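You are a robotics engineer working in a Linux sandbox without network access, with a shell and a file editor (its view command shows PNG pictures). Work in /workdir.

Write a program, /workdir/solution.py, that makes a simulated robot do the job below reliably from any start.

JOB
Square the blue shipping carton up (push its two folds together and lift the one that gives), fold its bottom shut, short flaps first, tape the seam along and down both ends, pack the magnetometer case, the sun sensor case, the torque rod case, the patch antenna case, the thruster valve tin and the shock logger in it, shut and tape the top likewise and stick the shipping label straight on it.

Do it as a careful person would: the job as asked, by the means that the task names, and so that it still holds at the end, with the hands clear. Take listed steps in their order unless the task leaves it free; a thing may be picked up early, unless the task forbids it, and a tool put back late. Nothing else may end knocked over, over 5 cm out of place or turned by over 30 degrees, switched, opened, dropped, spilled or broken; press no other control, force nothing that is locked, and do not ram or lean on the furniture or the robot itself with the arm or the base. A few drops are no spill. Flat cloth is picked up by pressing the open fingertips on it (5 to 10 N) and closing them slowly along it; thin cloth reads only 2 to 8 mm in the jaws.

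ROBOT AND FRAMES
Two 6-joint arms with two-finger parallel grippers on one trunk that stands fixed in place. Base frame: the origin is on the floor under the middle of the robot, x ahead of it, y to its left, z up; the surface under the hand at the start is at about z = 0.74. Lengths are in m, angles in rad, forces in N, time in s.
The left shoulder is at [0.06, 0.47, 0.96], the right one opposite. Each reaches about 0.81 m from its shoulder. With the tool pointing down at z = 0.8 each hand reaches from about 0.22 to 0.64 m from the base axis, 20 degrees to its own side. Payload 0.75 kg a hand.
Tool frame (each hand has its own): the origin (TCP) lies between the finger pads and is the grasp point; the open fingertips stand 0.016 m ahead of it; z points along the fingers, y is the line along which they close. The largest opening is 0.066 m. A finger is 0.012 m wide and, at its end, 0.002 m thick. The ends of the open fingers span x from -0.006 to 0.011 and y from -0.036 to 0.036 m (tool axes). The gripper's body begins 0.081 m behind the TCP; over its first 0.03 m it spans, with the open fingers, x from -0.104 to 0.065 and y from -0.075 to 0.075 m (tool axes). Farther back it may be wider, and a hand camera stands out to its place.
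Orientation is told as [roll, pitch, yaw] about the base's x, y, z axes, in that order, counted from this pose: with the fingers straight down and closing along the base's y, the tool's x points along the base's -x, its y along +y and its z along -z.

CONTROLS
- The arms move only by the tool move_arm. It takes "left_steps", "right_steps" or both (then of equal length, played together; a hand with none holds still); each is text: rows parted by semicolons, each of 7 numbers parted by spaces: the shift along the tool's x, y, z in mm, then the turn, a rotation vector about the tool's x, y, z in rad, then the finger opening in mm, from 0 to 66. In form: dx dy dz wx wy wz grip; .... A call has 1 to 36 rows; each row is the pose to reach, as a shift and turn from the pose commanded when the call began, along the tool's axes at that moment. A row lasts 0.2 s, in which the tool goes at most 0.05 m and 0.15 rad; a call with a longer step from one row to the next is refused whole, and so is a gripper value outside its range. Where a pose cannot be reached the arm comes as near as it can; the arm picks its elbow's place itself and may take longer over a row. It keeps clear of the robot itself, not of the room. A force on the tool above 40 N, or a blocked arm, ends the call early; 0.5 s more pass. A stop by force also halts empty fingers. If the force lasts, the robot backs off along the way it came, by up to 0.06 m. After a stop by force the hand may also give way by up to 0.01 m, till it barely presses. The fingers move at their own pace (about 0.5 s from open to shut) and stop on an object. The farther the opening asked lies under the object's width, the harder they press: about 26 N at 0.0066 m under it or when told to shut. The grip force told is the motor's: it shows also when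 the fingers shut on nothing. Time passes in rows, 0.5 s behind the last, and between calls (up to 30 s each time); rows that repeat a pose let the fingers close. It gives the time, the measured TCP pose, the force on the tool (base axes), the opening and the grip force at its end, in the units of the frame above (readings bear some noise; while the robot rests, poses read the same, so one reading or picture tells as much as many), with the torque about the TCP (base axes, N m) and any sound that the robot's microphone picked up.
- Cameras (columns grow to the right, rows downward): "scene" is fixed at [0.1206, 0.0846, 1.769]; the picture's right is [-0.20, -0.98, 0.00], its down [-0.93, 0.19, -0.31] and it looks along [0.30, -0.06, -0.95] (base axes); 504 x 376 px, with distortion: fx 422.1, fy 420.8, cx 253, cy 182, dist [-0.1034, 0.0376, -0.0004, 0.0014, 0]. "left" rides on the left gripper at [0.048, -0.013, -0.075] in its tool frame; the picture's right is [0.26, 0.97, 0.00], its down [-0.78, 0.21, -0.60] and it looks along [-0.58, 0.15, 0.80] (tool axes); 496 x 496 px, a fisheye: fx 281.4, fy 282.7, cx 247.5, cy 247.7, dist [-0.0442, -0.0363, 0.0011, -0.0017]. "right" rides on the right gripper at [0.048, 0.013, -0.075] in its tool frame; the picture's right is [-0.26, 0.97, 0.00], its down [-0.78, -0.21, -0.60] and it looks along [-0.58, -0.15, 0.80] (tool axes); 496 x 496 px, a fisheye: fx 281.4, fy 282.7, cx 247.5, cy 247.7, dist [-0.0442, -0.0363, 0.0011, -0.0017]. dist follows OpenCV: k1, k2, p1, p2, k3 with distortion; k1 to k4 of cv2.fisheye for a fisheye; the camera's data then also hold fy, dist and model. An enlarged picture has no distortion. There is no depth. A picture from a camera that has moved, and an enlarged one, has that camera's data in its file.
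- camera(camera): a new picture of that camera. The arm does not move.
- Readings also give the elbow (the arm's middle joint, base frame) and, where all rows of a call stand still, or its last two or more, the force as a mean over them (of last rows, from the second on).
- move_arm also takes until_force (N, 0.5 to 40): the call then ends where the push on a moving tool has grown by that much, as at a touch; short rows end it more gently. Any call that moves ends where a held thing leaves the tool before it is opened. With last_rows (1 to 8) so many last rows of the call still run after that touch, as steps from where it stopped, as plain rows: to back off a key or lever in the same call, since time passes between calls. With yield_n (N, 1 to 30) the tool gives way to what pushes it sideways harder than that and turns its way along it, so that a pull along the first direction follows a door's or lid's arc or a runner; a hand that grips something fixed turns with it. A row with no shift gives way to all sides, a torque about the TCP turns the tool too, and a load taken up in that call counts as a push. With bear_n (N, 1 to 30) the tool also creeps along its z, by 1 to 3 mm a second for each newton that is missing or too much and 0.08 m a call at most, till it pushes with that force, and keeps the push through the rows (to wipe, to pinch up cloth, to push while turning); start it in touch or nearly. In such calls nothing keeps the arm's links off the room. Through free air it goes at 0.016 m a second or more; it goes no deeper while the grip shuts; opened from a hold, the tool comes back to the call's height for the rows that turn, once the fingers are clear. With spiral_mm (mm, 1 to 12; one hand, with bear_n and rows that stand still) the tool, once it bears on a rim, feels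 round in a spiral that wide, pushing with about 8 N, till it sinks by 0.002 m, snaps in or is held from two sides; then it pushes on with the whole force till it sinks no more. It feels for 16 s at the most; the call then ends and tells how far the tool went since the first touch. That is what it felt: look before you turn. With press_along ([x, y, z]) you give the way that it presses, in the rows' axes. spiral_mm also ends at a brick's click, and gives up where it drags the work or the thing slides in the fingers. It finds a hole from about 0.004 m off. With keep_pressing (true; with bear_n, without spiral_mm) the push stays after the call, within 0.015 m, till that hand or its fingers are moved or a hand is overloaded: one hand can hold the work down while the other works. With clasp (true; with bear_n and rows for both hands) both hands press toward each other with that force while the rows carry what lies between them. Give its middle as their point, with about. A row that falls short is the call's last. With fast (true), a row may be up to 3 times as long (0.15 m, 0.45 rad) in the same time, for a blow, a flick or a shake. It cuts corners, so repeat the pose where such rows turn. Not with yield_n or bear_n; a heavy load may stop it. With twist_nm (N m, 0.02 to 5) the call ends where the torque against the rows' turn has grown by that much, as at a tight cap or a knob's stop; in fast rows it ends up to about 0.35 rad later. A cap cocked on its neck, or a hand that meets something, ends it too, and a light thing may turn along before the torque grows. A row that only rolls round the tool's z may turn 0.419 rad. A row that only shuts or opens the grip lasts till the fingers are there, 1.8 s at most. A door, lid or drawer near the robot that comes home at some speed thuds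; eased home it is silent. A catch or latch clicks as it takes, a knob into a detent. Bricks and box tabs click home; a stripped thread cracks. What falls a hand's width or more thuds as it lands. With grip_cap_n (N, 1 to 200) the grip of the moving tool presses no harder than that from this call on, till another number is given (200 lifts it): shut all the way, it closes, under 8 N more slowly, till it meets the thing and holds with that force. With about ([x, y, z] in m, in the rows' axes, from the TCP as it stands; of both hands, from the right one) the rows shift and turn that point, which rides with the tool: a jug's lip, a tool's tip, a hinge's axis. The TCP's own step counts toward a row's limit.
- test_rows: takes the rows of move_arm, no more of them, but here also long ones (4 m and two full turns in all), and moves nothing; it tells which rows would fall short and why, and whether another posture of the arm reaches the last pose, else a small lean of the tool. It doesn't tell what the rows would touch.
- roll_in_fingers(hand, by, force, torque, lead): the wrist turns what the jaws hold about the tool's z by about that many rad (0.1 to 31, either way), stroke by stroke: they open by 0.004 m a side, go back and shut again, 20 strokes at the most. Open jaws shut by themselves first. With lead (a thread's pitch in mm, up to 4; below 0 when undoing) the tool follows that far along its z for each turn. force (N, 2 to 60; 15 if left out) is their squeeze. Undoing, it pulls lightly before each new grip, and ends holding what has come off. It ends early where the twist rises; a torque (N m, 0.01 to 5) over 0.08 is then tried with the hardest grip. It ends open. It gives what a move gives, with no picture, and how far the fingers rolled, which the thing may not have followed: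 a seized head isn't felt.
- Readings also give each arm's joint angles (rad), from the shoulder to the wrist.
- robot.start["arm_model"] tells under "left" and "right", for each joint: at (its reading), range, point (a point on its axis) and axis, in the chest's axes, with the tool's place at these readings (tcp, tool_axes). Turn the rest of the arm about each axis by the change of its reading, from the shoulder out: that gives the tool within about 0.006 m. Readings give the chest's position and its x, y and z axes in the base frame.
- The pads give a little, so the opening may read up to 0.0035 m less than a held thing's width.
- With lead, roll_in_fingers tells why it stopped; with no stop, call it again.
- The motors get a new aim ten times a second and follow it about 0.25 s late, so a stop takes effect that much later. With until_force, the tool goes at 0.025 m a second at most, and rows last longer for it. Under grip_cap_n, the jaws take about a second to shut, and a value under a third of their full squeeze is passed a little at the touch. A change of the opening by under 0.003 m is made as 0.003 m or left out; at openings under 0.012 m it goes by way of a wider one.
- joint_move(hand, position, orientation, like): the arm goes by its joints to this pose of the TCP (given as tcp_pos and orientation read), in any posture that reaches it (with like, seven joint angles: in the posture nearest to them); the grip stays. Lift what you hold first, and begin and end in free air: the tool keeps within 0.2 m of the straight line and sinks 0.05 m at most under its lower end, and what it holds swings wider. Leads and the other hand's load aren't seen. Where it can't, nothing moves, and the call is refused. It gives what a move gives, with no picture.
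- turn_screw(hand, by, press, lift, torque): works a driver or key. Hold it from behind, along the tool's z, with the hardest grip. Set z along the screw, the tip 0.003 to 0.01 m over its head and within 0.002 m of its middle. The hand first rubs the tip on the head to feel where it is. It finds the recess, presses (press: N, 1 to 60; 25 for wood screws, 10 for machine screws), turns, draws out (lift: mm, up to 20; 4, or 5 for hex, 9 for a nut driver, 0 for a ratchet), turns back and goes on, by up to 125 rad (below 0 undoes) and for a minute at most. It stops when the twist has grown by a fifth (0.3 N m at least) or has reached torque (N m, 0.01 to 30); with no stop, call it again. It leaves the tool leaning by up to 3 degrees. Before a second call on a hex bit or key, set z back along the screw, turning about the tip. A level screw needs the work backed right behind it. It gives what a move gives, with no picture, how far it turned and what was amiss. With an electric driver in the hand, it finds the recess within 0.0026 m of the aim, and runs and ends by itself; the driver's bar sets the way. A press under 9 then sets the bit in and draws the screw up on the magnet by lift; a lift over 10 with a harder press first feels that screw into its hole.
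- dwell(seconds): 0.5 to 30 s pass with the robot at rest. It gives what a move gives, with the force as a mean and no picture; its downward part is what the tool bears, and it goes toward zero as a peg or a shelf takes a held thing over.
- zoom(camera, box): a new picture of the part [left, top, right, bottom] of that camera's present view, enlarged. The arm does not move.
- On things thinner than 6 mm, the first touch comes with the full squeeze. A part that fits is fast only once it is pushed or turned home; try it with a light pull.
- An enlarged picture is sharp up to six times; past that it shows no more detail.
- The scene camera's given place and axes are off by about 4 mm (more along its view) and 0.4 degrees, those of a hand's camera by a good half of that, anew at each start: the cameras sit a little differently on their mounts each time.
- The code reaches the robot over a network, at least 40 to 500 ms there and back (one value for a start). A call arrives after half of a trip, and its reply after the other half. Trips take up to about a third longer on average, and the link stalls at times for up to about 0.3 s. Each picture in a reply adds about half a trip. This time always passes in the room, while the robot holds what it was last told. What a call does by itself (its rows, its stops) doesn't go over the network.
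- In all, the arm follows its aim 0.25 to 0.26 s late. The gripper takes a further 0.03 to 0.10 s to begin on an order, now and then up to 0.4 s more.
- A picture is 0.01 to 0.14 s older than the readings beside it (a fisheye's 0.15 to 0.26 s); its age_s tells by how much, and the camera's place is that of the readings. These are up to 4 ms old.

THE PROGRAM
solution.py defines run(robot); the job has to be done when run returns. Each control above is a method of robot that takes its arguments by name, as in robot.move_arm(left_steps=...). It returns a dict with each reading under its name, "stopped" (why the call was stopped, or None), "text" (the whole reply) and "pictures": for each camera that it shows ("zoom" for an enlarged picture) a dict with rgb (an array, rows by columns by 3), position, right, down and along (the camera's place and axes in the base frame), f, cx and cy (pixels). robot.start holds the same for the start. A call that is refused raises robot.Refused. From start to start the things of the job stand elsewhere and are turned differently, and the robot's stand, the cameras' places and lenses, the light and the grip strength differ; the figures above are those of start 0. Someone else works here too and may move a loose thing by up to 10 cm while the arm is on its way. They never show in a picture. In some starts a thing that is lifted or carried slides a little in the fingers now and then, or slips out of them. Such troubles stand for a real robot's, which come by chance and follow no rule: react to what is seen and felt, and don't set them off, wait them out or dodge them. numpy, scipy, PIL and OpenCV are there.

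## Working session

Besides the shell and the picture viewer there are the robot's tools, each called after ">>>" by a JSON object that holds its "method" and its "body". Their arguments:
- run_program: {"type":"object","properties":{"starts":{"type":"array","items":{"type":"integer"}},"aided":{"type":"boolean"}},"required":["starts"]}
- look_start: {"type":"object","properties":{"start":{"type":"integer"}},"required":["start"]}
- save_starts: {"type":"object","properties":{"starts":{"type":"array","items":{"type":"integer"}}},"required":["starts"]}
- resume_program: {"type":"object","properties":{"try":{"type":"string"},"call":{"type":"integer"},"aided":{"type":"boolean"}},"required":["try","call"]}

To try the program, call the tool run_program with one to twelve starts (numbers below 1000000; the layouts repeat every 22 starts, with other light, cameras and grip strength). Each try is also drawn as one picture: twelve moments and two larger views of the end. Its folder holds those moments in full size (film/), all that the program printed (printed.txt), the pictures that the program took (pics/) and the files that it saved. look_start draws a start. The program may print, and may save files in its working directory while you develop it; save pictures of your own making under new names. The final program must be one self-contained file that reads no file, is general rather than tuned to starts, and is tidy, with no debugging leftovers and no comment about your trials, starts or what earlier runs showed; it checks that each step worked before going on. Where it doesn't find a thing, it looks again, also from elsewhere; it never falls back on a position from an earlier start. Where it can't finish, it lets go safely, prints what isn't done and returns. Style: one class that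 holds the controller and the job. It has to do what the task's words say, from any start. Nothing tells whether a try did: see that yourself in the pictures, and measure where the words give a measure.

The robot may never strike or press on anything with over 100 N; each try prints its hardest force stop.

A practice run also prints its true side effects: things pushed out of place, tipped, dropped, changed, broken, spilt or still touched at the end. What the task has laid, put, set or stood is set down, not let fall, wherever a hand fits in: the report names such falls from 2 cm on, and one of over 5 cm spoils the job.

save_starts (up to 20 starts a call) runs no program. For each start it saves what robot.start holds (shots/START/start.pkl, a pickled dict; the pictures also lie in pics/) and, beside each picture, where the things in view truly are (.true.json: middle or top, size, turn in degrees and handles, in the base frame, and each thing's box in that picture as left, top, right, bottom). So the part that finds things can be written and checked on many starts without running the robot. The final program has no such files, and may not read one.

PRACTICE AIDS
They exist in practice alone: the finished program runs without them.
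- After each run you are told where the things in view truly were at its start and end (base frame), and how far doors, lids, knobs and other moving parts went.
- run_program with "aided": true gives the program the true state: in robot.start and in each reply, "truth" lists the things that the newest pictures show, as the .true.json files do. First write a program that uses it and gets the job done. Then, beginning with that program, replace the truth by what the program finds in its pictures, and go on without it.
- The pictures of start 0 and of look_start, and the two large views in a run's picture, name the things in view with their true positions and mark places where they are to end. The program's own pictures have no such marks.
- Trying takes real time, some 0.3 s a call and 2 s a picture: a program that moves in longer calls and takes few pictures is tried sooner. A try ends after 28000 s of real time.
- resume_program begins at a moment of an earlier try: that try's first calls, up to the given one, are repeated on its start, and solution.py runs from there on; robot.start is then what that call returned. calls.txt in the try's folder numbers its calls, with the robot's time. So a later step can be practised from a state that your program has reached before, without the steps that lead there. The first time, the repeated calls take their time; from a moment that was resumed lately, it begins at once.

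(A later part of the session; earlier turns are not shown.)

```bash
cd /workdir/src; cat 30_motion.py
```

```text
class Packer:
    """The controller and the job."""

    def __init__(self, robot):
        self.robot = robot
        self.reading = robot.start
        self.state = np.zeros(sum(len(spread) for spread in SPREADS.values()))
        self.doubt = np.diag(np.concatenate(list(SPREADS.values())) ** 2)
        self.base, self.lower_flaps, self.gun_place, self.edge, self.ease = {}, 0, None, None, 0
        self.fixtures = {"platform": PLATFORM, "table": box((0.7, 0, TABLE - 0.1), (1.1, 2.4, 0.2))}
        self.holding, self.held = dict.fromkeys(HANDS), {hand: [] for hand in HANDS}
        self.grip = {hand: OPEN for hand in HANDS}
        self.load = {hand: NO_LOAD for hand in HANDS}
        self.sent, self.joints, self.side, self.stance = {}, {}, {}, {}
        self.holds, self.taken_from, self.fallen, self.heard = {GUN: GUN_HOLD}, {}, set(), []
        self.skew, self.jumbled = 0, False
        self.lenses = robot.start["pictures"]
        self.mounts = {hand: inverse(self.read_pose(hand)) @ camera_pose(self.lenses[hand]) for hand in HANDS}
        self.random = np.random.default_rng(0)
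        for hand in HANDS:
            self.hold_still(hand)

    # ------------------------------------------------------------ moving

    def call(self, control, **arguments):
        reply = getattr(self.robot, control)(**arguments)
        if "left_tcp_pos" in reply:
            self.reading = reply
        self.heard += re.findall(r"\b(?:rip|snap|thud)\b", reply["text"])
        return reply

    def read_pose(self, hand):
        R = Rotation.from_euler("xyz", self.reading[hand + "_orientation"]).as_matrix() @ FINGERS_DOWN
        return backed(pose(self.reading[hand + "_tcp_pos"], R), -TIP)

    def read_joints(self, hand):
        q = np.delete(self.reading[hand + "_joint angles"], 2) * JOINT_SIGN[hand]
        exact = solve(hand, self.read_pose(hand), q)
        return q if exact is None else exact

    def hold_still(self, hand):
        """Command the hand to stay where it is, so that the pose that further rows start from is known."""
        q = self.joints[hand] = self.read_joints(hand)
        self.side[hand] = np.zeros(6)
        self.sent[hand] = forward(hand, q + drag(hand, q, self.side[hand], self.load[hand]))
        T = backed(self.sent[hand], TIP)
        self.call("joint_move", hand=hand, position=T[:3, 3].tolist(), like=np.insert(q * JOINT_SIGN[hand], 2, 0).tolist(),
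                  orientation=Rotation.from_matrix(T[:3, :3] @ FINGERS_DOWN).as_euler("xyz").tolist())

    def offsets(self, hand):
        return self.state[PART["zero", hand]] + self.state[PART["play", hand]]

    def at(self, hand):
        """Where the hand truly is."""
        return forward(hand, self.read_joints(hand) + self.offsets(hand))

    def aim(self, hand):
        """Where the hand was last told to be."""
        return forward(hand, self.joints[hand] + self.offsets(hand))

    def lag(self, hand):
        """How far something holds the fingertips off their aim."""
        return self.at(hand)[:3, 3] - self.aim(hand)[:3, 3]

    def gap(self, hand):
        return self.reading[hand + "_finger_gap"]

    def send(self, rows, **options):
        """Play rows of (joint angles, opening) for one hand or both. Tells whether they ran to their end."""
        aims = {}
        for hand in rows:
            aims[hand] = [(self.sent[hand], self.grip[hand])]
            for q, opening in rows[hand]:
                self.side[hand] = np.clip(self.side[hand] + (q - self.joints[hand]) / 0.0015, -1, 1)
                self.joints[hand], self.grip[hand] = q, opening
                aims[hand].append((forward(hand, q + drag(hand, q, self.side[hand], self.load[hand])), opening))
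        fine = {hand: [] for hand in rows}
        for i in range(len(aims[hand]) - 1):
            steps = [apart(backed(a[i][0], TIP), backed(a[i + 1][0], TIP)) for a in aims.values()]
            parts = 1 + int((np.array(steps) / (0.048, 0.145)).max())
            for hand, a in aims.items():
                fine[hand] += [(blend(a[i][0], a[i + 1][0], (k + 1) / parts), a[i + 1][1]) for k in range(parts)]
        for first in range(0, len(fine[hand]), 36):
            text = {}
            for hand in rows:
                origin, lines = inverse(backed(self.sent[hand], TIP)), []
                for T, opening in fine[hand][first:first + 36]:
                    step = origin @ backed(T, TIP)
                    numbers = [*step[:3, 3] * 1000, *rotvec(step[:3, :3]), min(opening, OPEN) * 1000]
                    lines.append(" ".join(f"{n:.5f}" for n in numbers))
                    self.sent[hand] = T
                text[hand + "_steps"] = "; ".join(lines)
            reply = self.call("move_arm", **text, **options)
            stopped = reply["stopped"] or "out of reach" in reply["text"]
            for hand in rows if stopped else ():
                self.hold_still(hand)
            for hand, name in self.holding.items():
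                if name and ("left the tool" in str(stopped) if name == LABEL else self.gap(hand) < 0.008):
                    self.lose(hand)
            if stopped:
                return False
        return True

    def move(self, paths, speed=0.15, rest=0, **options):
        """Lead one hand or both through key poses, each a pose or a pair of pose and opening."""
        keys = {}
        for hand, path in paths.items():
            keys[hand] = [(self.aim(hand), self.grip[hand])]
            for key in path if isinstance(path, list) else [path]:
                keys[hand].append(key if isinstance(key, tuple) else (key, keys[hand][-1][1]))
        rows = {hand: [(self.joints[hand], None)] for hand in paths}
        for i in range(len(keys[hand]) - 1):
            steps = np.array([apart(k[i][0], k[i + 1][0]) for k in keys.values()])
            parts = 1 + int((steps / (0.2 * speed, min(0.125, 1.2 * speed))).max())
            for part in range(parts):
                goals = {hand: self.joints_for(hand, blend(k[i][0], k[i + 1][0], (part + 1) / parts), rows[hand][-1][0])
                         for hand, k in keys.items()}
                shoulder = max(abs(q[1] - rows[hand][-1][0][1]) for hand, q in goals.items())
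                for hand, q in goals.items():
                    between = np.linspace(rows[hand][-1][0], q, 2 + int(shoulder / (0.4 * speed + 0.002)))
                    rows[hand] += [(q, keys[hand][i + 1][1]) for q in between[1:]]
        return self.send({hand: r[1:] + r[-1:] * rest for hand, r in rows.items()}, **options)

    def joints_for(self, hand, T, near):
        """What the joints have to read for the hand to be at a pose."""
        q = solve(hand, T, near + self.offsets(hand))
        if q is None:
            raise Failed(f"the {hand} hand can't reach {np.round(T[:3, 3], 2)}")
        return q - self.offsets(hand)

    def pressing(self, hand, T, force):
        """The aim that makes the soft arm push with a force while its fingertips are at a pose."""
        q = solve(hand, T, self.posture(hand))
        if q is None:
            return T
        _, points, axes = chain(hand, q)
        return forward(hand, q + COMPLIANCE * (np.cross(T[:3, 3] - points, force) * axes).sum(1))

    def set_grip(self, openings, **options):
        return self.send({hand: [(self.joints[hand], g)] * 3 for hand, g in openings.items()}, **options)

    def hold(self, hand, name, hold):
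        """Note that a hand, at a pose in a thing's frame, has taken that thing up."""
        self.holding[hand], self.holds[name] = name, hold
        self.held[hand] = [balls_round(placed(inverse(hold), SHAPES[name]))]
        self.taken_from.setdefault(name, self.where(name))
        del self.base[name]

    def lose(self, hand):
        name = self.holding[hand]
        self.expect(name, resting_on(self.at(hand) @ inverse(self.holds[name]), self.taken_from[name]))
        self.fallen.add(name)
        self.let_go(hand, 0.04)
        raise Failed(f"the {name} slipped out of the {hand} hand")

    def let_go(self, hand, opening):
        self.taken_from.pop(self.holding[hand], None)
        self.holding[hand], self.held[hand], self.load[hand] = None, [], NO_LOAD
        self.set_grip({hand: opening}, grip_cap_n=200)

    # ------------------------------------------------------------ finding a way

    def surroundings(self, *but):
        """The boxes of all that is known to stand about, save the things named."""
        return np.vstack([boxes for name, boxes in self.fixtures.items() if name not in but]
                         + [self.boxes(name) for name in self.base if name not in but])

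    def posture(self, hand):
        return self.joints[hand] + self.offsets(hand)

    def room(self, hand, *but, opening=None, laden=True):
        """A function that tells how far the arm, at some joint angles, keeps from all but the things or the arm named."""
        boxes, other = self.surroundings(*but), OTHER[hand]
        other = arm_balls(other, PARK[other] if other in but else self.posture(other), self.grip[other], *self.held[other])

        def gap(q):
            balls = arm_balls(hand, q, self.grip[hand] if opening is None else opening, *self.held[hand] * laden)
            return min(clearance(balls, boxes), (cdist(balls[:, :3], other[:, :3]) - balls[:, 3:] - other[:, 3]).min())
        return gap

    def way(self, hand, goal, opening):
        """The shortest clear way to some joint angles that is found among postures round its two ends."""
        start, gap = self.posture(hand), self.room(hand, opening=opening)
        ends = [(forward(hand, q), q, gap(q)) for q in (start, goal)]

        def clear(q):
            T = forward(hand, q)
            needed = min(0.035, *[own - 0.004 + 0.2 * np.dot(apart(T, end), (1, 0.1)) for end, _, own in ends])
            return joint_room(q) > 0.03 and gap(q) > needed

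        def stops():
            for end, q, _ in ends:
                for by in (0.06, 0.12, 0.2):
                    for T in (backed(end, by), shifted(end, UP * by), shifted(backed(end, by), UP * by)):
                        yield solve(hand, T, q)
            for _ in range(60):
                q = start + (goal - start) * self.random.random()
                q[:3] += (PARK[hand] - q)[:3] * self.random.random(3) ** 2
                yield q + self.random.normal(0, 0.2, 6)

        nodes, checked, more = [start, goal], {}, stops()
        while True:
            cost = cdist(np.multiply(nodes, SWING), np.multiply(nodes, SWING)) + 0.05
            for pair, good in checked.items():
                cost[pair] *= good
            before, route = dijkstra(cost, indices=0, return_predecessors=True)[1], [1]
            while route[0] > 0:
                route.insert(0, before[route[0]])
            if route[0] < 0:
                fresh = [q for q in more if q is not None and clear(q)]
                if not fresh:
                    return None
                nodes += fresh
                continue
            for pair in zip(route, route[1:]):
                if pair not in checked:
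                    checked[pair] = all(map(clear, np.linspace(*[nodes[i] for i in pair], 3 + int(cost[pair] / 0.02))))
                if not checked[pair]:
                    break
            else:
                return [nodes[i] for i in route]

    def travel(self, hand, goal, opening=None, near=None, speed=0.2):
        """Take the hand through free air to a pose or to joint angles."""
        q = goal if np.ndim(goal) == 1 else solve(hand, goal, near)
        opening = self.grip[hand] if opening is None else opening
        way = q is not None and self.way(hand, q, opening)
        if not way:
            raise Failed(f"there is no clear way for the {hand} hand")
        self.forget(("play", hand))
        rows = []
        for a, b in zip(way, way[1:]):
            poses = [forward(hand, q) for q in np.linspace(a, b, 9)]
            parts = 1 + int(8 * (np.array(list(map(apart, poses, poses[1:]))) / (0.2 * speed, 0.65 * speed)).max())
            rows += [(q - self.offsets(hand), opening) for q in np.linspace(a, b, parts + 1)[1:]]
        if not self.send({hand: rows}):
            raise Failed(f"the {hand} hand was stopped on its way")

    def park(self, *hands):
        for hand in hands:
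            if np.abs(self.joints[hand] - PARK[hand]).max() > 0.2:
                self.travel(hand, PARK[hand])

    def easiest(self, what, choices, paths, *but, least=0, most=0.9, **hand_as):
        """Of several choices the one whose paths, given for each hand, are easiest; the earlier of equal ones.

        Gives that choice and, for each hand, the joint angles to begin with; self.ease tells how easy it is.
        """
        gaps = {hand: self.room(hand, *HANDS, *but, **hand_as) for hand in HANDS}
        self.ease, best = least, None
        for choice in choices:
            if self.ease >= most:
                break
            tried = {hand: rehearse(hand, poses, gaps[hand], least=self.ease) for hand, poses in paths(choice).items()}
            ease = min(most, *[ease for ease, _ in tried.values()])
            if ease > self.ease * (1.05 if best else 1):
                self.ease, best = ease, (choice, {hand: q for hand, (_, q) in tried.items()})
        if not best:
            raise Failed(f"there is no room to {what}")
        return best

    def ease_of(self, *searches, most=0.9):
        """How easy the hardest of several things is, each given as the choices and paths for easiest()."""
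        try:
            for choices, paths, opening in searches:
                self.easiest("", choices, paths, CARTON, opening=opening, most=most)
                most = self.ease
        except Failed:
            return 0
        return most
```

```bash
cd /workdir/src; cat 55_carry.py 65_tape.py
```

```text
    # ------------------------------------------------------------ moving the carton

    def hull(self):
        """The box round the square carton with its upper flaps straight, in its own frame."""
        points = corners(carton_boxes(SQUARE, np.zeros(4), self.lower_flaps)).reshape(-1, 3)
        return box((points.min(0) + points.max(0)) / 2, np.ptp(points, axis=0))

    def resting(self, T, lift=0.0):
        """A pose of the carton, raised or lowered until its lowest point is so high over the table."""
        return shifted(T, UP * (TABLE + lift - corners(placed(T, self.hull()))[..., 2].min()))

    def spots(self, places, *rolls):
        """The carton's poses at places (x, y, yaw), with x counted from as near to the robot as the table allows."""
        near = max(self.edge + 0.085, 0.35)
        return [self.resting(upright((near + x, y, 0), rad(yaw)) @ rolled(roll)) for x, y, yaw in places for roll in rolls or [0]]

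    def rated(self, spots, then=lambda T, most: most):
        """The spots that are clear of other things, each with how easy then(T, most) finds the next steps there."""
        others = balls_round(self.surroundings(CARTON, "table", "platform"))
        rooms = [(T, min(0.9, clearance(others, placed(T, self.hull())) / 0.025)) for T in spots]
        return [(T, then(T, room)) for T, room in rooms if room > 0]

    def see_carton(self, *flaps):
        """Measure where the squared carton is; its upper flaps are as they were, or at one of these sets of angles."""
        T = self.resting(self.where(CARTON))
        self.see_guesses([(T, (90, *angles)) for angles in flaps or [self.flaps()]])

    def clasps(self, side, *poses):
        """Ways to lay the fingers' ends, which alone hold by friction, on a short wall: high up at all these poses."""
        middle = sum(T[2, :3] * (0.875 - T[2, 3]) for T in poses).clip((0, -0.045, -0.03), (0, 0.045, 0.03))
        return [facing(middle + (side * (LENGTH / 2 + CARD), 0, 0), (-side, 0, 0), y=(0, sign, 0)) @ pitched(pitch)
                for pitch in (8, 0, -8) for sign in (1, -1)]

    def ease_of_clasping(self, T, most=0.9):
        return self.ease_of(*[(self.clasps(side, T), lambda H, hand=hand: {hand: [backed(T @ H, 0.035), T @ H]}, CLASP)
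                              for hand, side in SIDES], most=most)

    def stand_up(self, *then):
        """Lift the carton by its short walls and roll it, a quarter at a time, till the flaps to be folded point up."""
        for _ in range(8):
            T = self.where(CARTON)
            if T[2, 2] > 0.5:
                return
            self.look_round()
            if self.ease_of_clasping(T) < 0.4:
                self.slide_shut() if T[2, 2] < -0.5 else self.slide_lying()
                continue
            spots = (self.spots(ACROSS, 90, -90), self.ease_of_clasping) if T[2, 2] < -0.5 else (self.spots(ACROSS), *then)
            self.carry(self.rated(*spots), self.clasps, CLASP, CLASP, 0.04, 10)
        raise Failed("the carton doesn't get turned over")

    def slide(self, spots, *how):
        """Slide the carton to the best of some rated spots, or half of the way if the hands can't follow it there."""
        return self.carry(spots + [(blend(self.where(CARTON), T, 0.5), 0.7 * ease) for T, ease in spots], *how)

    def slide_lying(self):
        """Nudge the carton on its side to where both hands can clasp it."""
        def grasps(side, start, _):
            up = start[2, :3]
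            tip, way = vec(side * (LENGTH / 2 + CARD + 0.005), 0, 0) + up * 0.03, -side * vec(1, 0, 0)
            return [facing(tip, way * math.sin(rad(tilt)) - up * math.cos(rad(tilt)), y=(0, 0, sign))
                    for tilt in (55, 42, 68) for sign in (1, -1)]

        T = self.where(CARTON)
        off = wrap(SQUARE - azimuth(T[:3, 0]))
        spots = [shifted(turned(T, UP * off * share, T[:3, 3]), heading(SQUARE - off + off * share / 2) * by)
                 for by in (0, 0.04, -0.04, 0.08, -0.08, 0.12, -0.12) for share in (1, 0.5, 0)]
        self.slide(self.rated(spots, self.ease_of_clasping), grasps, CLASP, CLASP)

    def slide_shut(self):
        """Slide the carton, taped side up, to where both hands can clasp it; each goes astride a corner."""
        def grasps(side, *_):
            out = side * unit((1, 1, 0))
            tip = side * vec(LENGTH / 2 + CARD, WIDTH / 2 + CARD, 0) + out * (0.005 - CLASP / 2) - UP * 0.02
            return [facing(tip, UP * math.cos(rad(tilt)) - out * math.sin(rad(tilt)), y=np.cross(UP, out) * sign)
                    for tilt in (55, 40) for sign in (-1, 1)]

        self.slide(self.rated(self.spots(ACROSS, 180), self.ease_of_clasping), grasps, CLASP, CLASP)

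    def slide_open(self):
        """Slide the carton by its two standing long flaps to where the tape gun can run along all of its seam."""
        def grasps(side, *_):
            return [pointing(vec(side * along, -side * (WIDTH + CARD) / 2, HINGE[0] + FLAP - 0.035), vec(-side, 0, 0), tilt,
                             y=(0, sign, 0)) for along, tilt in ((0.06, 20), (0.06, 0), (0.08, 40), (0.09, 60), (0, 0)) for sign in (1, -1)]

        self.look_round()
        spots = self.rated(self.spots(ASLANT), self.ease_of_taping)
        for _ in range(4):
            if 0.6 * self.slide(spots, grasps, 0.04, 0, 0.003) < self.ease_of_taping(self.where(CARTON)):
                return
        raise Failed("the carton doesn't get to where it can be taped")

    def carry(self, spots, grasps, wide, narrow, lift=0.0, squeeze=0):
        """Take the carton in both hands to the best of some rated spots. Gives that one's rating."""
        others = balls_round(self.surroundings(CARTON, "table", "platform"))
        way = {}

        def course(goal):
            start = self.resting(self.where(CARTON))
            between = [self.resting(blend(start, goal, t), lift) for t in np.linspace(0, 1, 9)]
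            return [start, *between, self.resting(goal, min(lift, 0.006)), goal]

        def path(grasp, steps):
            poses = [T @ grasp for T in steps[:1] + steps[1:-2:2] + steps[-1:]]
            return [backed(poses[0], back), *poses, backed(poses[-1], back)]

        def plan():
            best = 0
            for goal, rating in spots:
                if rating <= 1.1 * best:
                    continue
                steps, tried = course(goal), {}
                ease = min(rating, *[0.2 + clearance(others, placed(T, self.hull())) / 0.02 for T in steps[3:]])
                try:
                    for hand, side in SIDES:
                        tried[hand] = self.easiest("hold the carton", grasps(side, steps[0], goal),
                                                   lambda grasp: {hand: path(grasp, steps)}, CARTON,
                                                   opening=wide, least=1.1 * best, most=ease)
                        ease = self.ease
                except Failed:
                    continue
                best = ease
                way.update(tried, goal=goal, rating=rating)
            if not best:
                raise Failed("there is no way to move the carton")
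            return {hand: (way[hand][1][hand], wide) for hand in HANDS}

        def holding(poses):
            return {hand: [self.pressing(hand, T @ way[hand][0], -side * squeeze * T[:3, 0]) for T in poses]
                    for hand, side in SIDES}

        def beside(T, *gaps):
            return {hand: [backed(T @ way[hand][0], gap) for gap in gaps] for hand in HANDS}

        back = 0.035 if narrow else 0.06
        self.approach(CARTON, plan)
        steps = course(way["goal"])
        self.move(beside(steps[0], 0.008), 0.06)
        self.move(holding(steps[:1]), 0.025)
        self.set_grip(dict.fromkeys(HANDS, narrow))
        if self.move(holding(steps[1:-1]), 0.08):
            self.move(holding(steps[-1:]), 0.02, rest=1)
        else:
            self.move({hand: shifted(self.aim(hand), -UP * lift) for hand in HANDS}, 0.03)
        self.set_grip(dict.fromkeys(HANDS, wide))
        self.move({hand: [backed(self.at(hand), gap) for gap in (0.003, back)] for hand in HANDS}, 0.05)
        self.expect(CARTON, steps[-1])
        self.park(*HANDS)
        between = [blend(steps[0], steps[-1], t) for t in (0.7, 0.3)]
        poses = steps[-1], steps[0], *[resting_on(T, end) for T in between for end in (steps[-1], steps[0])]
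        self.see_guesses([(T, (90, *self.flaps())) for T in poses])
        return way["rating"]

    # ------------------------------------------------------------ taping

    def see_held(self, name, hand, spread):
        """Measure how a thing sits in a hand, from which it may be off by a spread in the hand's axes."""
        T, before = self.at(hand), (self.state.copy(), self.doubt.copy())
        self.expect(name, T @ inverse(self.holds[name]))
        R, lever = T[:3, :3], self.where(name)[:3, 3] - backed(T, TIP)[:3, 3]
        effect = np.block([[R, np.cross(R.T, lever).T], [np.zeros((3, 3)), R]]) * spread
        self.doubt[PART[name], PART[name]] = effect @ effect.T
        self.held[hand] = []
        seen = self.see(name, hand, 0.012) or self.see(name, hand, 0.04)
        self.hold(hand, name, inverse(self.where(name)) @ self.at(hand))
        self.state, self.doubt = before
        return seen

    def on_nose(self, G, degrees):
        """The hand's pose with the gun in it tipped onto its nose, which draws back so as to take up no more room."""
        G = G @ pose((-0.057 * math.sin(rad(degrees)), 0, 0))
        return turned(G, G[:3, 1] * rad(degrees), apply(G, NOSE)) @ self.holds[GUN]

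    def tipping(self, G):
        """The hand's poses while the gun, loose between the pads, turns from lying flat to how it is held."""
        T = self.on_nose(G, GUN_PITCH)
        pads = [backed(self.on_nose(G, degrees), TIP)[:3, 3] for degrees in np.linspace(0, GUN_PITCH, 7)]
        return [shifted(T, p - pads[-1]) for p in pads]

    def gun_spot(self, G):
        """The gun's pose, turned a little if the wrist's stop is in the way there, and joint angles over its handle."""
        def path(G):
            T = self.tipping(G)[0]
            return {RIGHT: [backed(T, 0.09), T, shifted(self.on_nose(G, STEEP), UP * 0.03)]}

        choices = [turned(G, UP * rad(turn), (G @ GUN_GRASP)[:3, 3]) for turn in (0, 4, -4, 8, -8, 12, -12, 16, -16)]
        G, q = self.easiest("reach the tape gun", choices, path, GUN, "table", opening=0.04, most=0.4, laden=False)
        return G, q[RIGHT]

    def swing(self, G):
        """The hand's poses from over the gun's place to the carton. The gun hangs steeply, or it would slip round."""
        start, last = shifted(self.on_nose(G, STEEP), UP * 0.03), self.stroke(self.where(CARTON))[0]
        first, turn = azimuth(G[:3, 0]), azimuth(self.where(CARTON)[:3, 1]) - azimuth(G[:3, 0])

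        def path(choice):
            place, pitch, way = choice
            hands = [upright((0, 0, 0), yaw) @ pitched(pitch) @ self.holds[GUN]
                     for yaw in first + np.linspace(0, way * (way * turn % (2 * math.pi)), 7)]
            over = pose((*start[:2, 3], place[2]), hands[0][:3, :3])
            return {RIGHT: [start, over, *[pose(place, T[:3, :3]) for T in hands[1:]], last]}

        places = (0.38, -0.47, 1.01), (0.33, -0.5, 1.01), (0.4, -0.56, 1.01), (0.36, -0.45, 1.1)
        return path(self.easiest("swing the tape gun", itertools.product(places, (72, 62), (1, -1)), path, most=0.4)[0])[RIGHT]

    def topple_gun(self):
        """Tip the gun, which a fall has left standing on its roll, onto the side on which it lay."""
        G = self.where(GUN)
        back, top = unit(G[:3, 2] * (1, 1, 0)), apply(G, ROLL) + UP * 0.036

        def path(choice):
            turn, tilt, sign = choice
            out = rot(UP * rad(turn)) @ unit((top - SHOULDER[RIGHT]) * (1, 1, 0))
            return {RIGHT: [pointing(top + back * by + UP * up, out, tilt, x=out * sign)
                            for by, up in ((0.05, 0.06), (0.05, 0), (-0.035, 0), (-0.02, 0.07))]}

        choices = [(turn, tilt, sign) for tilt in (0, 20, 40) for turn in (0, 40, -40) for sign in (-1, 1)]
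        choice, q = self.easiest("lay the tape gun flat", choices, path, GUN, opening=0, most=0.6)
        self.travel(RIGHT, q[RIGHT], 0)
        self.move(path(choice), 0.03)
        self.expect(GUN, shifted(G, -back * 0.07))
        self.fallen.add(GUN)
        self.park(RIGHT)

    def take_gun(self):
        """Take the gun by its handle and tip it onto its nose, so that it hangs from the hand at a slant."""
        self.holds[GUN] = GUN_HOLD
        self.check_place(GUN)
        if abs(self.where(GUN)[2, 2]) < 0.5:
            self.topple_gun()
            self.check_place(GUN)
        if self.where(GUN)[2, 2] < 0.5:
            raise Failed("the tape gun doesn't lie right side up")
        self.approach(GUN, lambda: {RIGHT: (self.gun_spot(self.where(GUN))[1], 0.04)})
        self.gun_place = self.where(GUN) if self.gun_place is None else self.gun_place
        G = self.gun_spot(self.where(GUN))[0]
        self.move({RIGHT: self.tipping(G)[0]}, 0.06)
        self.set_grip({RIGHT: 0})
        if abs(self.gap(RIGHT) - 0.022) > 0.004:
            raise Failed("the tape gun's handle isn't between the fingers")
        self.set_grip({RIGHT: 0}, grip_cap_n=10)
        self.move({RIGHT: self.tipping(G)}, 0.05, rest=2)
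        self.set_grip({RIGHT: 0}, grip_cap_n=200)
        self.hold(RIGHT, GUN, GUN_HOLD)
        self.move({RIGHT: [self.on_nose(G, degrees) for degrees in np.linspace(GUN_PITCH, STEEP, 4)]}, 0.05)
        self.load[RIGHT] = 0.3, apply(inverse(GUN_HOLD), (0.02, -0.005, -0.005))
        self.move({RIGHT: shifted(self.on_nose(G, STEEP), UP * 0.03)}, 0.05)
        self.see_gun()
        self.move({RIGHT: self.swing(G)}, 0.1)

    def see_gun(self):
        return self.see_held(GUN, RIGHT, vec(0.005, 0.001, 0.005, 0.03, 0.1, 0.03))

    def lift_gun(self):
        """Take the gun from wherever it is at the carton to where the stroke begins."""
        T = self.where(CARTON)
        along, across, height = apply(inverse(T) @ self.at(RIGHT) @ inverse(self.holds[GUN]), ROLLER)
        if abs(across) < 0.05:
            self.roll((along, max(height - TOP, 0.04), along * 200), (-0.165, 0.045, -10), speed=0.06)

    def return_gun(self):
        if not self.holding[RIGHT] and self.has_moved(GUN, self.gun_place, 0.03):
            self.take_gun()
        if self.holding[RIGHT]:
            self.put_gun_back()

    def put_gun_back(self):
        G = self.gun_spot(self.gun_place)[0]
        self.move({RIGHT: self.swing(G)[-2::-1]}, 0.1)
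        self.see_gun()
        self.move({RIGHT: [self.on_nose(G, degrees) for degrees in np.linspace(STEEP, GUN_PITCH, 4)]}, 0.04)
        self.set_grip({RIGHT: 0}, grip_cap_n=10)
        self.load[RIGHT] = NO_LOAD
        self.move({RIGHT: self.tipping(G)[::-1]}, 0.05, rest=2)
        self.let_go(RIGHT, 0.04)
        self.move({RIGHT: backed(self.aim(RIGHT), 0.09)})
        self.expect(GUN, G)
        self.holds[GUN] = GUN_HOLD
        self.park(RIGHT)
        self.check_place(GUN)

    def rolling(self, T, *points):
        """The hand's poses for the gun's roller to be at points (along the seam, over the top, lean of the gun)."""
        guns = [facing((along, 0, TOP + height), (0, 1, 0), x=(-math.sin(rad(lean)), 0, -math.cos(rad(lean))))
                for along, height, lean in points]
        return [T @ gun @ pose(-ROLLER) @ self.holds[GUN] for gun in guns]

    def stroke(self, T):
        return self.rolling(T, (-0.165, 0.03, -15), (-0.152, -0.045, -48), (-0.135, 0.012, -48), (-0.11, 0.03, -5),
                            (0, 0.012, 5), (0.126, 0.012, 28), (0.155, 0, 68), (0.135, -0.055, 68), (0.16, 0.07, 40))

    def seam_search(self, T):
        return ([(along, turn) for turn in (10, 30, 50) for along in (0, 0.04)],
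                lambda choice: {LEFT: [shifted(self.straddle(T), UP * 0.04), self.beside_seam(T, choice)]}, 0.04)

    def ease_of_taping(self, T, most=0.9):
        at_gun = placed(inverse(self.where(GUN) @ GUN_GRASP) @ T, self.hull())
        most = min(most, clearance(np.vstack([finger_balls(0.04), PALM]), at_gun) / 0.035)
        return self.ease_of(([0], lambda _: {RIGHT: self.stroke(T)}, 0.02), self.long_flap_search(LEFT, T),
                            self.seam_search(T), self.long_flap_search(RIGHT, T), most=most)

    def roll(self, *points, speed=0.025):
        """Lead the gun's roller through points. Tells whether tape was heard to come off the roll."""
        def reachable(along, height, lean):
            poses = self.rolling(self.where(CARTON), *[(along, height, lean * share) for share in np.linspace(1, 0.6, 11)])
            return next((T for T in poses if spare_reach(RIGHT, T) > 0.012), poses[-1])

        self.heard.clear()
        if not self.move({RIGHT: [reachable(*point) for point in points]}, speed, rest=1):
            raise Failed("the tape gun was stopped")
        return "rip" in self.heard

    def press_roller(self, point, inward):
        """Step the roller from a point in the air into the card, until it trails its aim or pries the fingers open.

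        Gives the point that is then aimed at.
        """
        def trails(aim):
            self.roll(aim)
            G = inverse(self.where(CARTON)) @ self.at(RIGHT) @ inverse(self.holds[GUN])
            return vec((aim[:2] - (apply(G, ROLLER) - UP * TOP)[::2]) @ inward[:2], self.gap(RIGHT))

        self.roll(point, speed=0.04)
        self.see_gun()
        free = trails(point + inward * 0.006)
        for depth in np.arange(0.02, 0.052, 0.003):
            if (trails(point + inward * depth) - free > (0.009, 0.0004)).any():
                return point + inward * depth
        raise Failed("the tape gun doesn't meet the carton")

    def tape_stretch(self, point, inward, firmer, onward):
        """Set the roller on and roll it onward, again and harder if no tape is heard. Gives the aim at the end."""
        for aim in self.press_roller(point, inward) + np.outer(firmer + vec(0, 0.003, 0.006, 0.009), inward):
            if self.roll(aim, aim + onward, speed=0.02):
                return aim + onward
        raise Failed("the tape doesn't stick")

    def tape_wall(self, side, first, last, leans):
        """Tape an end wall from one height to another. The squarer the gun stands on it, the less it pries the fingers."""
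        def path(lean):
            return {RIGHT: self.rolling(self.where(CARTON), (side * 0.155, first, lean), (side * 0.135, -0.058, lean))}

        try:
            lean = self.easiest("", leans, path, CARTON, least=0.39, most=0.4)[0]
        except Failed:
            lean = leans[-1]
        return self.tape_stretch(vec(side * 0.155, first, lean), vec(-side, 0, 0), 0.004, vec(0, last - first, 0))

    def hold_beside_seam(self):
        T = self.where(CARTON)
        choice, q = self.easiest("hold the carton", *self.seam_search(T)[:2], CARTON, opening=0.04)
        H = self.beside_seam(T, choice)
        if self.at(LEFT)[2, 3] > H[2, 3] + 0.04:
            self.travel(LEFT, q[LEFT])
        self.move({LEFT: [shifted(self.straddle(T), UP * 0.04), (shifted(H, UP * 0.04), 0.04)]}, 0.1)
        self.move({LEFT: self.pressing(LEFT, H, -UP * 11)}, 0.04)

    def roll_off_top(self, height):
        self.roll((0.06, height, 12), (0.126, height + 0.002, 28), (0.138, height + 0.016, 35), (0.157, 0.028, 50))

    def tear_off(self):
        """Draw the gun away, which parts the tape, and clear the top. Tells whether all of the seam is seen taped."""
        self.roll((0.16, 0.07, 40), speed=0.06)
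        self.move({LEFT: shifted(self.at(LEFT), UP * 0.06 - self.where(CARTON)[:3, 1] * 0.04)})
        self.park(LEFT)
        self.roll((0.05, 0.05, 20), (-0.165, 0.045, -10), speed=0.08)
        self.see_carton([90] * 4, (48, 90, 48, 90))
        seam = apply(self.where(CARTON), [(u, 0, TOP) for u in np.linspace(-0.11, 0.11, 12)])
        view = self.view(SCENE, seam)
        return (sample(likeness(TAPE, view), project(view, seam)) > 0.5).all()

    def lay_tape(self):
        """Roll the tape up the right end wall, along the seam and down the left end wall."""
        landing, down = vec(-0.108, 0.034, -5), vec(0, -1, 0)
        along = self.tape_wall(-1, -0.042, 0.002, (-60, -56, -52, -48))[0]
        self.roll((along, 0.004, -45), (along, 0.03, -35), (-0.108, 0.034, -12))
        height = self.tape_stretch(landing, down, 0.006, vec(0.078, 0, 5))[1]
        self.hold_beside_seam()
        self.roll_off_top(height)
        along, height, _ = self.tape_wall(1, -0.005, -0.048, (82, 78, 74, 70, 66))
        self.roll((along, height, 60), (0.155, height, 50))
        for firmer in (0.007, 0.01, None):
            if self.tear_off():
                return
            if firmer:
                self.hold_beside_seam()
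                aim = self.press_roller(landing, down) + down * firmer
                self.roll(aim)
                self.roll_off_top(aim[1])
        raise Failed("the tape has a gap")
```

```bash
cd /workdir/src; cat 70_pack.py 80_job.py y.py dev.py
```

```text
    # ------------------------------------------------------------ packing

    def item_grasps(self, name, pitches):
        """Ways (hand pose in the thing's frame, width, pitch) to take a thing from the table by two of its sides."""
        T = self.where(name)
        edges = [e for e in self.boxes(name)[:, 1:].reshape(-1, 3) if abs(e[2]) < 0.002 and 0.009 < math.hypot(*e) < 0.029]
        for roll, pitch, edge, sign in itertools.product((0, 12, -12), pitches, edges, (1, -1)):
            tip = (*T[:2, 3], TABLE + 0.006 + 0.00011 * abs(pitch) + 0.0005 * abs(roll))
            yield inverse(T) @ facing(tip, -UP, y=edge * sign) @ rolled(roll) @ pitched(pitch), 2 * math.hypot(*edge), pitch

    def best_grasp(self, name, then=lambda hand, grasp: 1):
        """The easiest (ease, hand, grasp, joint angles over it); then(hand, grasp) tells how easy it is to go on with it."""
        T, best = self.where(name), (0,)

        def path(grasp):
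            H = T @ grasp[0]
            return {hand: [backed(H, 0.085), H, shifted(backed(H, 0.03), UP * 0.03)]}

        for hand, pitch in itertools.product(sorted(HANDS, key=lambda hand: math.dist(SHOULDER[hand], T[:3, 3])), PITCHES):
            grasps = list(self.item_grasps(name, [pitch]))
            try:
                grasp, q = self.easiest("take the " + name, grasps, path, name, "table", least=1.2 * best[0], most=0.7,
                                        opening=grasps[0][1] + 0.018)
            except Failed:
                continue
            ease = min(self.ease, then(hand, grasp))
            if ease > 1.2 * best[0]:
                best = ease, hand, grasp, q[hand]
        return best

    def pick(self, name, *then):
        """Take a thing up from the table. Gives the hand that holds it, and the grasp."""
        chosen = []

        def plan():
            ease, *chosen[:] = self.best_grasp(name, *then)
            if not ease:
                raise Failed(f"there is no room to take the {name}")
            self.park(OTHER[chosen[0]])
            return {chosen[0]: (chosen[2], chosen[1][1] + 0.018)}

        self.approach(name, plan)
        hand, (hold, width, _), _ = chosen
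        H = self.where(name) @ hold
        self.move({hand: [backed(H, 0.035), backed(H, 0.012)]}, 0.08)
        self.move({hand: H}, 0.03, rest=1)
        self.set_grip({hand: 0})
        if abs(self.gap(hand) - width) > 0.006:
            raise Failed(f"the {name} isn't between the fingers")
        self.hold(hand, name, hold)
        self.move({hand: [shifted(H, UP * 0.012), shifted(backed(H, 0.03), UP * 0.03)]}, 0.05)
        return chosen[:2]

    def put(self, hand, name, path, q, slack=0.012):
        """Take what a hand holds to the start of a path, set it down at the end, and go back the same way."""
        self.travel(hand, q)
        self.move({hand: path[1:-1] + [blend(path[-2], path[-1], 0.7)]}, 0.07)
        self.move({hand: path[-1]}, 0.02, rest=1)
        if np.linalg.norm(self.lag(hand)) > slack:
            raise Failed(f"something is in the way of the {name}")
        T = self.at(hand) @ inverse(self.holds[name])
        self.let_go(hand, self.gap(hand) + 0.013)
        self.move({hand: path[-2::-1]}, 0.07)
        return T

    def draw_nearer(self, name):
        """Draw a thing toward a shoulder, with the fingertips pressed on its top, if there is room for that."""
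        T, boxes, others = self.where(name), self.boxes(name), self.surroundings(name, "table")
        top, balls = vec(*T[:2, 3], corners(boxes)[..., 2].max()), balls_round(boxes)

        def shift(hand, turn):
            return rot(UP * rad(turn)) @ unit((SHOULDER[hand] - top) * (1, 1, 0)) * 0.09

        def path(choice):
            hand, turn, tilt, swivel = choice
            by = shift(hand, turn)
            H = pointing(top - unit(by) * min(ITEMS[name][:2]) / 4, -unit(shift(hand, swivel)), tilt, x=-UP)
            return {hand: [shifted(backed(H, 0.04), UP * 0.04), shifted(H, UP * 0.008), H, shifted(H, by),
                           shifted(H, by + UP * 0.05)]}

        choices = [(hand, turn, tilt, swivel) for turn in (0, 25, -25, 50, -50) for hand in HANDS
                   if min(clearance(balls + (*shift(hand, turn) * t, 0), others) for t in (0.3, 0.6, 1)) > 0.003
                   for tilt in (30, 40, 50) for swivel in (0, 25, -25)]
        try:
            choice, q = self.easiest("", choices, path, name, opening=0.016, least=0.2, most=0.6)
        except Failed:
            return
        hand = choice[0]
        _, over, first, last, away = path(choice)[hand]
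        self.park(OTHER[hand])
        self.travel(hand, q[hand], 0.016)
        self.move({hand: over}, 0.06)
        self.move({hand: [self.pressing(hand, H, -UP * 6) for H in (first, last)] + [away]}, 0.03)
        self.expect(name, shifted(T, shift(*choice[:2])))
        self.park(hand)
        self.check_place(name)

    def set_aside(self, name, ease):
        """Move a thing to where it is out of the way and easy to reach, if ease() is low and that can be done."""
        for _ in range(2):
            if ease() < 0.3 and self.best_grasp(name)[0] < 0.3:
                self.draw_nearer(name)
        if ease() < 0.3 and self.best_grasp(name)[0]:
            self.put_aside(self.pick(name)[0])

    def put_aside(self, hand):
        """Set what a hand holds down on a free place that is easy to reach."""
        name = self.holding[hand]
        T, hold = self.taken_from[name], self.holds[name]
        taken = np.vstack([self.surroundings("table", "platform"), self.work_space()])

        def path(choice):
            place, turn = choice
            H = turned(T @ hold, UP * turn, T[:3, 3])
            H = shifted(H, place - T[:3, 3] - UP * 0.001)
            return {hand: [shifted(backed(H, 0.03), UP * 0.04), shifted(H, UP * 0.02), H]}

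        places = [p for p in level_grid((self.edge + 0.07, -0.6), (0.6, 0.6), 0.025, T[2, 3]).reshape(-1, 3)
                  if 0.3 < math.dist(p[:2], SHOULDER[hand][:2]) < 0.53]
        places.sort(key=lambda p: math.dist(p, T[:3, 3]) - 8 * min(clearance(vec(*p, 0)[None], taken), 0.085))
        lying = azimuth((T @ hold)[:3, 0])
        choices = [(p, azimuth(SHOULDER[hand] - p) - lying + rad(turn)) for p in places[:12] for turn in (0, 60, -60)]
        choice, q = self.easiest("set down the " + name, choices, path, "table", most=0.6)
        self.expect(name, resting_on(self.put(hand, name, path(choice)[hand], q[hand]), T))
        self.park(hand)
        self.check_place(name)

    def work_space(self):
        """Where the carton is going to stand, with a margin."""
        return placed(self.spots(ACROSS)[0], box((0, -0.02, 0), (LENGTH + 0.07, WIDTH + 0.11, 0.4)))

    def make_room(self):
        """Clear the carton's place, and bring in what would be hard to reach once it stands there."""
        def ease():
            self.fixtures["standing carton"] = placed(self.spots(ACROSS)[0], box((0, 0, 0), (LENGTH + 0.04, WIDTH + 0.04, 0.2)))
            ease = self.best_grasp(name)[0]
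            del self.fixtures["standing carton"]
            return ease * (clearance(balls_round(self.boxes(name)), self.work_space()) > 0)

        self.look_round()
        for name in ITEMS:
            self.set_aside(name, ease)

    def slot_search(self, hand, name, grasp, T):
        """Ways for a held thing into its slot. The gripper is nearly as wide as the carton, so it leans to the slot."""
        (x, y), (hold, width, own) = SLOTS[name], grasp
        walls, body = carton_boxes(SQUARE, np.zeros(4), SQUARE), np.vstack([finger_balls(width + 0.013), PALM])

        def path(choice):
            sign, pitch, lean = choice
            roll = math.degrees(math.asin(y * 0.9 / (0.112 * math.cos(rad(pitch)))))
            R = rolled(roll) @ facing((0, 0, 0), -UP, y=(0, sign, 0)) @ pitched(pitch)
            thing = corners(placed(R @ inverse(hold), SHAPES[name])).reshape(-1, 3)
            low = shifted(R, vec(x, y, FLOOR - thing[:, 2].min()) - thing.mean(0) * (1, 1, 0))
            high = shifted(turned(low, (0, rad(lean) * (1 if hand == LEFT else -1), 0), low[:3, 3]), vec(-0.3 * x, 0, 0.215))
            middle = shifted(low, UP * 0.11)
            return [high, blend(high, middle, 0.5), middle, shifted(low, UP * 0.045), low]

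        def margin(choice):
            return min(clearance(np.c_[apply(H, body[:, :3]), body[:, 3]], walls[np.arange(12) % 3 < 2])
                       for H in path(choice))

        pitches = [own + more for more in (0, 6, -6, 12, -12, 18, -18, 24, -24)
                   if -37 < own + more < 31 and ITEMS[name][0] * abs(more) < 1.5]
        choices = ((sign, pitch, lean) for least, most in ((0.011, 1), (0.004, 0.011)) for pitch in pitches
                   for lean in (0, 15, 30) for sign in (1, -1) if least < margin((sign, pitch, lean)) <= most)
        return choices, lambda choice: {hand: [T @ H for H in path(choice)]}, width

    def ease_of_packing(self, T, most=0.9):
        for name in ITEMS:
            hand = min(HANDS, key=lambda hand: math.dist(SHOULDER[hand], self.where(name)[:3, 3]))
            most = max(self.ease_of(self.slot_search(hand, name, next(self.item_grasps(name, [pitch])), T), most=most)
                       for pitch in (12, -24))
        return most

    def fell_in(self, name):
        """Tells whether a thing that slipped out of the hand went into the carton."""
        def over_carton(margin):
            return (np.abs(apply(inverse(self.where(CARTON)), self.where(name)[:3, 3])[:2]) < vec(LENGTH, WIDTH) / 2 + margin).all()

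        likely = over_carton(0.05)
        try:
            self.check_place(name)
        except Failed:
            if likely:
                return True
            raise
        return over_carton(0)

    def pack(self, name):
        def ease(hand, grasp):
            return self.ease_of(self.slot_search(hand, name, grasp, self.where(CARTON)), most=0.7)

        if name in self.fallen and self.fell_in(name):
            self.jumbled = True
            del self.base[name]
            return
        self.check_place(name)
        self.set_aside(name, lambda: self.best_grasp(name, ease)[0])
        hand, grasp = self.pick(name, ease)
        self.see_carton()
        choices, path, _ = self.slot_search(hand, name, grasp, self.where(CARTON))
        choice, q = self.easiest("pack the " + name, choices, path, CARTON, most=0.7, laden=False)
        self.put(hand, name, path(choice)[hand], q[hand], 0.04 if self.jumbled else 0.012)

    # ------------------------------------------------------------ the job

    def shut_and_tape(self):
        """Fold the upper flaps, the short ones first, and tape them, going on from where they are seen to be."""
        self.see_carton(self.flaps(), *[(a, 88, b, 88) for a, b in ((0, 0), (48, 48), (90, 48), (48, 90))], (0, 0, 0, 0))
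        if self.flaps()[1::2].min() < 76:
            self.fold_short_flaps()
        if self.flaps()[::2].max() < 20:
            self.slide_open()
        self.fold_long_flaps()
        self.take_gun()
        self.lay_tape()

    def turn_over(self):
        if not self.lower_flaps:
            self.lower_flaps = SQUARE
            self.expect_carton(self.where(CARTON) @ rolled(180), (90, 0, 0, 0, 0))
        self.make_room()
        self.stand_up(self.ease_of_packing)

    def clear_hands(self):
        """Draw the hands back from what they touch, lay down what they hold, and park them."""
        for hand in sorted(HANDS, key=lambda hand: bool(self.holding[hand])):
            name, T = self.holding[hand], self.at(hand)
            if not name and self.reading[hand + "_grip_force"] > 5:
                self.let_go(hand, self.gap(hand) + 0.015)
            path = [T, backed(T, 0.008), shifted(backed(T, 0.012), UP * 0.06)]
            if T[2, 3] < 1 and rehearse(hand, path, start=self.posture(hand))[0]:
                self.move({hand: path}, 0.06)
            if name == GUN:
                self.lift_gun()
                self.put_gun_back()
            elif name in ITEMS:
                self.put_aside(hand)
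            self.park(hand)

    def attempt(self, step, *arguments):
        """Do a step. After a mishap, clear the hands and begin it anew. Tells whether it got done."""
        for again in range(4):
            try:
                if again:
                    self.clear_hands()
                step(*arguments)
                return True
            except (Failed, self.robot.Refused) as mishap:
                print(f"Mishap: {mishap}.")
        return False

    def steps(self):
        return [("find the things", self.survey), ("check the arms by their cameras", self.calibrate),
                ("make room", self.make_room), ("square the carton up", self.square_up),
                ("stand it bottom up", self.stand_up), ("shut and tape its bottom", self.shut_and_tape),
                ("put the tape gun down", self.return_gun), ("turn the carton over", self.turn_over),
                *[("pack the " + name, self.pack, name) for name in ITEMS],
                ("shut and tape the top", self.shut_and_tape), ("put the tape gun back", self.return_gun),
                ("stick the label on", self.label), ("see that the label is straight", self.check_label)]

    def do_job(self):
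        undone, stuck = [], False
        for words, step, *arguments in self.steps():
            if stuck or not self.attempt(step, *arguments):
                undone.append(words)
                stuck = stuck or step != self.return_gun
        self.attempt(self.clear_hands)
        print(f"Not done: {'; '.join(undone)}." if undone else "The carton is packed, taped and labelled.")


def run(robot):
    Packer(robot).do_job()
def run(robot, first=0, load=None, last=99):
    def go(s):
        for i, (words, *step) in list(enumerate(s.steps()))[first:last + 1]:
            print('==', i, words); ok = s.attempt(*step); s.told(); s.checkpoint('s%d' % i)
            if not ok:
                print('NOT DONE', words); builtins.print('NOT DONE', words)
                if step[0] != s.return_gun: break
            if i in (4, 6, 7, 15): T = s.where(CARTON); print('NOTE %.2f,%.2f,%d' % (*T[:2, 3], round(math.degrees(azimuth(T[:3, 0])))), 'e%.2f' % s.ease_of_taping(T) if i in (6, 15) else '')
            if i == 13: s.park(*HANDS)
            if i in (6, 13, 15, 17): s.shot('p%02d' % i, SCENE, s.where(CARTON)[:3, 3] + UP * 0.04, 0.17)
        s.attempt(s.clear_hands)
    stages(robot, go, load=load)


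import pickle, time
from PIL import Image
np.set_printoptions(precision=3, suppress=True, linewidth=200)
import builtins, os
def print(*a, **k):
    if os.getcwd() == '/tmp/dry': return builtins.print(*a, **k)
    with open('log.txt', 'a') as f: builtins.print(*a, **k, file=f)
NAMES = {'blue shipping carton': CARTON, 'red tape gun': GUN}
class Dev(Packer):
    def __init__(s, robot, resumed=False):
        s.n = 0; s.truth = {}; s.views = []; s.note(robot.start)
        if resumed: s.robot = robot; s.reading = robot.start
        else: super().__init__(robot)
    def note(s, r):
        for t in r.get('truth', []) or []: s.truth[NAMES.get(t['name'], t['name'].replace('blue shipping carton ', ''))] = t
    def call(s, control, **k):
        s.n += 1; r = super().call(control, **k); s.note(r)
        if 'heard' in r.get('text', ''): print('      <%d %s>' % (s.n, r.get('heard')))
        if 'out of reach' in r.get('text', ''): print('SHORT', s.n, [l for l in r['text'].split('\n') if 'out of reach' in l])
        if r.get('stopped'): s.show('STOP ' + str(r['stopped'])[:100])
        return r
    def show(s, tag=''):
        o = f"[{s.n}] t={s.reading['time']:.0f} {tag}"
        for h in HANDS:
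            o += f" | {h[0]} {s.at(h)[:3,3]} e{np.round(s.lag(h)*1000).astype(int)} F{np.round(s.reading[h+'_force']).astype(int)} g{s.gap(h)*1000:.1f}" + (f"/{s.reading[h+'_grip_force']:.0f}" if s.reading[h+'_grip_force'] > 2 else '')
        print(o)
    def save(s, name):
        pickle.dump({k: v for k, v in s.__dict__.items() if k not in ('robot', 'reading', 'views')}, open(name + '.pkl', 'wb')); print('checkpoint', name, 'call', s.n)
    def checkpoint(s, name): s.last = np.r_[s.reading['time'], s.reading['left_tcp_pos'], s.reading['right_tcp_pos']]; s.save(name)
    def restore(s, path):
        f = Packer.__new__(Packer); f.hold_still = lambda h: None
        try: Packer.__init__(f, s.robot)
        except Exception: pass
        del f.hold_still; s.__dict__.update(f.__dict__); s.__dict__.update(pickle.load(open(path, "rb")))
    def view(s, camera, points=None, margin=0.03):
        v = super().view(camera, points, margin); v['n'] = s.n; s.views.append(v); return v
    def drawn(s, name, view, state):
        v = dict(view, pose=s.true_camera(view, state)[0]); im = v['rgb'].copy(); im[v['hidden'] > 0] += np.uint8([25, 0, 0]) * (im[v['hidden'] > 0] < 200)
        b = s.boxes(name, state, True); e, sh, _ = rim(v, b)
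        for u in project(v, rim_points(b, e, sh)): cv2.circle(im, tuple(np.round(u * 8).astype(int).tolist()), 8, (0, 255, 0), -1, shift=3)
        return im
    def fit(s, name, view, reach):
        r = super().fit(name, view, reach); T = s.where(name, r[1])
        if getattr(s, 'quiet', 0): return r
        Image.fromarray(s.drawn(name, view, r[1])).save(f"f{view['n']:04d}_{name.split()[0]}.png")
        print(f"  [{view['n']}] fit {name.split()[0]} {view['camera']} {r[0]:.2f} {T[:3,3]} {math.degrees(azimuth(T[:3,0])):.1f}", np.round(np.degrees(r[1][PART[FOLDS]])) if name == CARTON else '', np.round(np.degrees(r[1][PART['zero', view['camera']]] + r[1][PART['play', view['camera']]]), 1) if view['camera'] in HANDS else '')
        return r
    def shot(s, name, cam=SCENE, p=None, r=0.22):
        v = s.view(cam, p, r)
        if name: Image.fromarray(v['rgb']).save(name + '.png')
        return v
    def told(s, tag=''):
        c = s.truth.get(CARTON); g = s.truth.get(GUN)
        print(tag, 'truth', c and (c['centre'], c['yaw'], c['tilt']), ' '.join(''.join(w[0] for w in k.split()) + f"={v['now']:.0f}" for k, v in s.truth.items() if 'now' in v), *(('gun', g['centre'], g['yaw'], g['tilt']) if g and getattr(s, 'gunlog', 0) else ()))
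    def rep(s, name=None, p=(0.38, -0.02, 0.9), r=0.22): s.show(); s.shot(name, SCENE, p, r); s.told(name or '')
    def move(s, paths, speed=0.15, rest=0, **o):
        r = super().move(paths, speed, rest, **o); s.show('mv'); return r
    def easiest(s, what, *a, **k):
        r = super().easiest(what, *a, **k); print('  easiest', what, r[0], {h: np.round(q, 1) for h, q in r[1].items()}); return r
import traceback, re, glob, json
def stages(robot, *steps, load=None):
    s = Dev(robot, bool(load))
    if load:
        st = re.search(r'start(\d+)', os.environ.get('DRY', '') or os.getcwd()); st = st and st.group(1)
        for f in sorted(glob.glob(f'/workdir/runs/*/{load}.pkl'))[::-1]:
            d = pickle.load(open(f, 'rb'))
            if os.environ.get('DRY') and f'start{st}/' in f or not os.environ.get('DRY') and np.allclose(d['last'][1:], np.r_[robot.start['left_tcp_pos'], robot.start['right_tcp_pos']], atol=0.002) and abs(d['last'][0] - robot.start['time']) < 31: s.restore(f); print('from', f); break
        else: raise SystemExit('no checkpoint')
        if os.environ.get('DRY'): s.call('dwell', seconds=0.5)
    try:
        for i, step in enumerate(steps):
            print('==', getattr(step, '__name__', step)); s.whys = 0 if i == len(steps) - 1 - int(os.environ.get('BACK', 0)) or not os.environ.get('DRY') else 99
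            if isinstance(step, str) and step[0] == '>': s.last = np.r_[s.reading['time'], s.reading['left_tcp_pos'], s.reading['right_tcp_pos']]; s.save(step[1:])
            elif isinstance(step, str): getattr(s, step)(); s.told()
            else: step(s); s.told()
    except Exception: print(traceback.format_exc()[-900:])
    s.show('end'); return s
def why(s, hand, poses, *but, opening=None):
    o = []
    for q in postures(hand, poses[0]):
        w = dict(room=9, reach=9, bend=9, gap=(9, ''))
        for i, T in enumerate(poses):
            q = solve(hand, T, q)
            if q is None: w['lost'] = i; break
            b = arm_balls(hand, q, s.grip[hand] if opening is None else opening, *s.held[hand])
            g = min([(round(clearance(b, x), 3), n[:6], i) for n, x in {**s.fixtures, **{n: s.boxes(n) for n in s.base}}.items() if n not in but])
            w.update(room=round(min(w['room'], joint_room(q)), 2), reach=round(min(w['reach'], spare_reach(hand, T)), 3), bend=round(min(w['bend'], abs(q[4])), 2), gap=min(w['gap'], g))
        o.append(str(w).replace('np.float64', ''))
    return ' || '.join(o)
def brief(c): return [brief(v) for v in c] if isinstance(c, tuple) else c if isinstance(c, str) else 'T' if np.ndim(c) > 1 else np.round(c, 3).tolist()
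def easiest_dev(s, what, choices, paths, *but, **k):
    choices = list(choices)
    try: r = Packer.easiest(s, what, choices, paths, *but, **k)
    except Failed:
        if k.get('least') or not what and not os.environ.get('THEN') or os.environ.get('WHAT', '') not in what: raise
        s.whys = getattr(s, 'whys', 0) + 1
        for c in choices[::1 + len(choices) // int(os.environ.get('WHY', 4))] * (s.whys <= int(os.environ.get('WHYS', 0 if os.environ.get('DRY') else 2))):
            for h, p in paths(c).items(): print('   why', brief(c), h, why(s, h, p, *but, opening=k.get('opening')))
        raise
    if not what: return r
    e = {h: round(rehearse(h, p, s.room(h, *HANDS, *but, opening=k.get('opening'), laden=k.get('laden', True)), r[1][h])[0], 2) for h, p in paths(r[0]).items()}
    s.lines = getattr(s, 'lines', {}); s.lines[what, tuple(r[1])] = ('  easiest', what, brief(r[0]), {h[0]: (float(e[h]), np.round(q, 1).tolist()) for h, q in r[1].items()}); return r
Dev.easiest = easiest_dev

def travel_dev(s, *a, **k):
    for l in getattr(s, 'lines', {}).values(): print(*l)
    s.lines = {}; return Packer.travel(s, *a, **k)
Dev.travel = travel_dev
```

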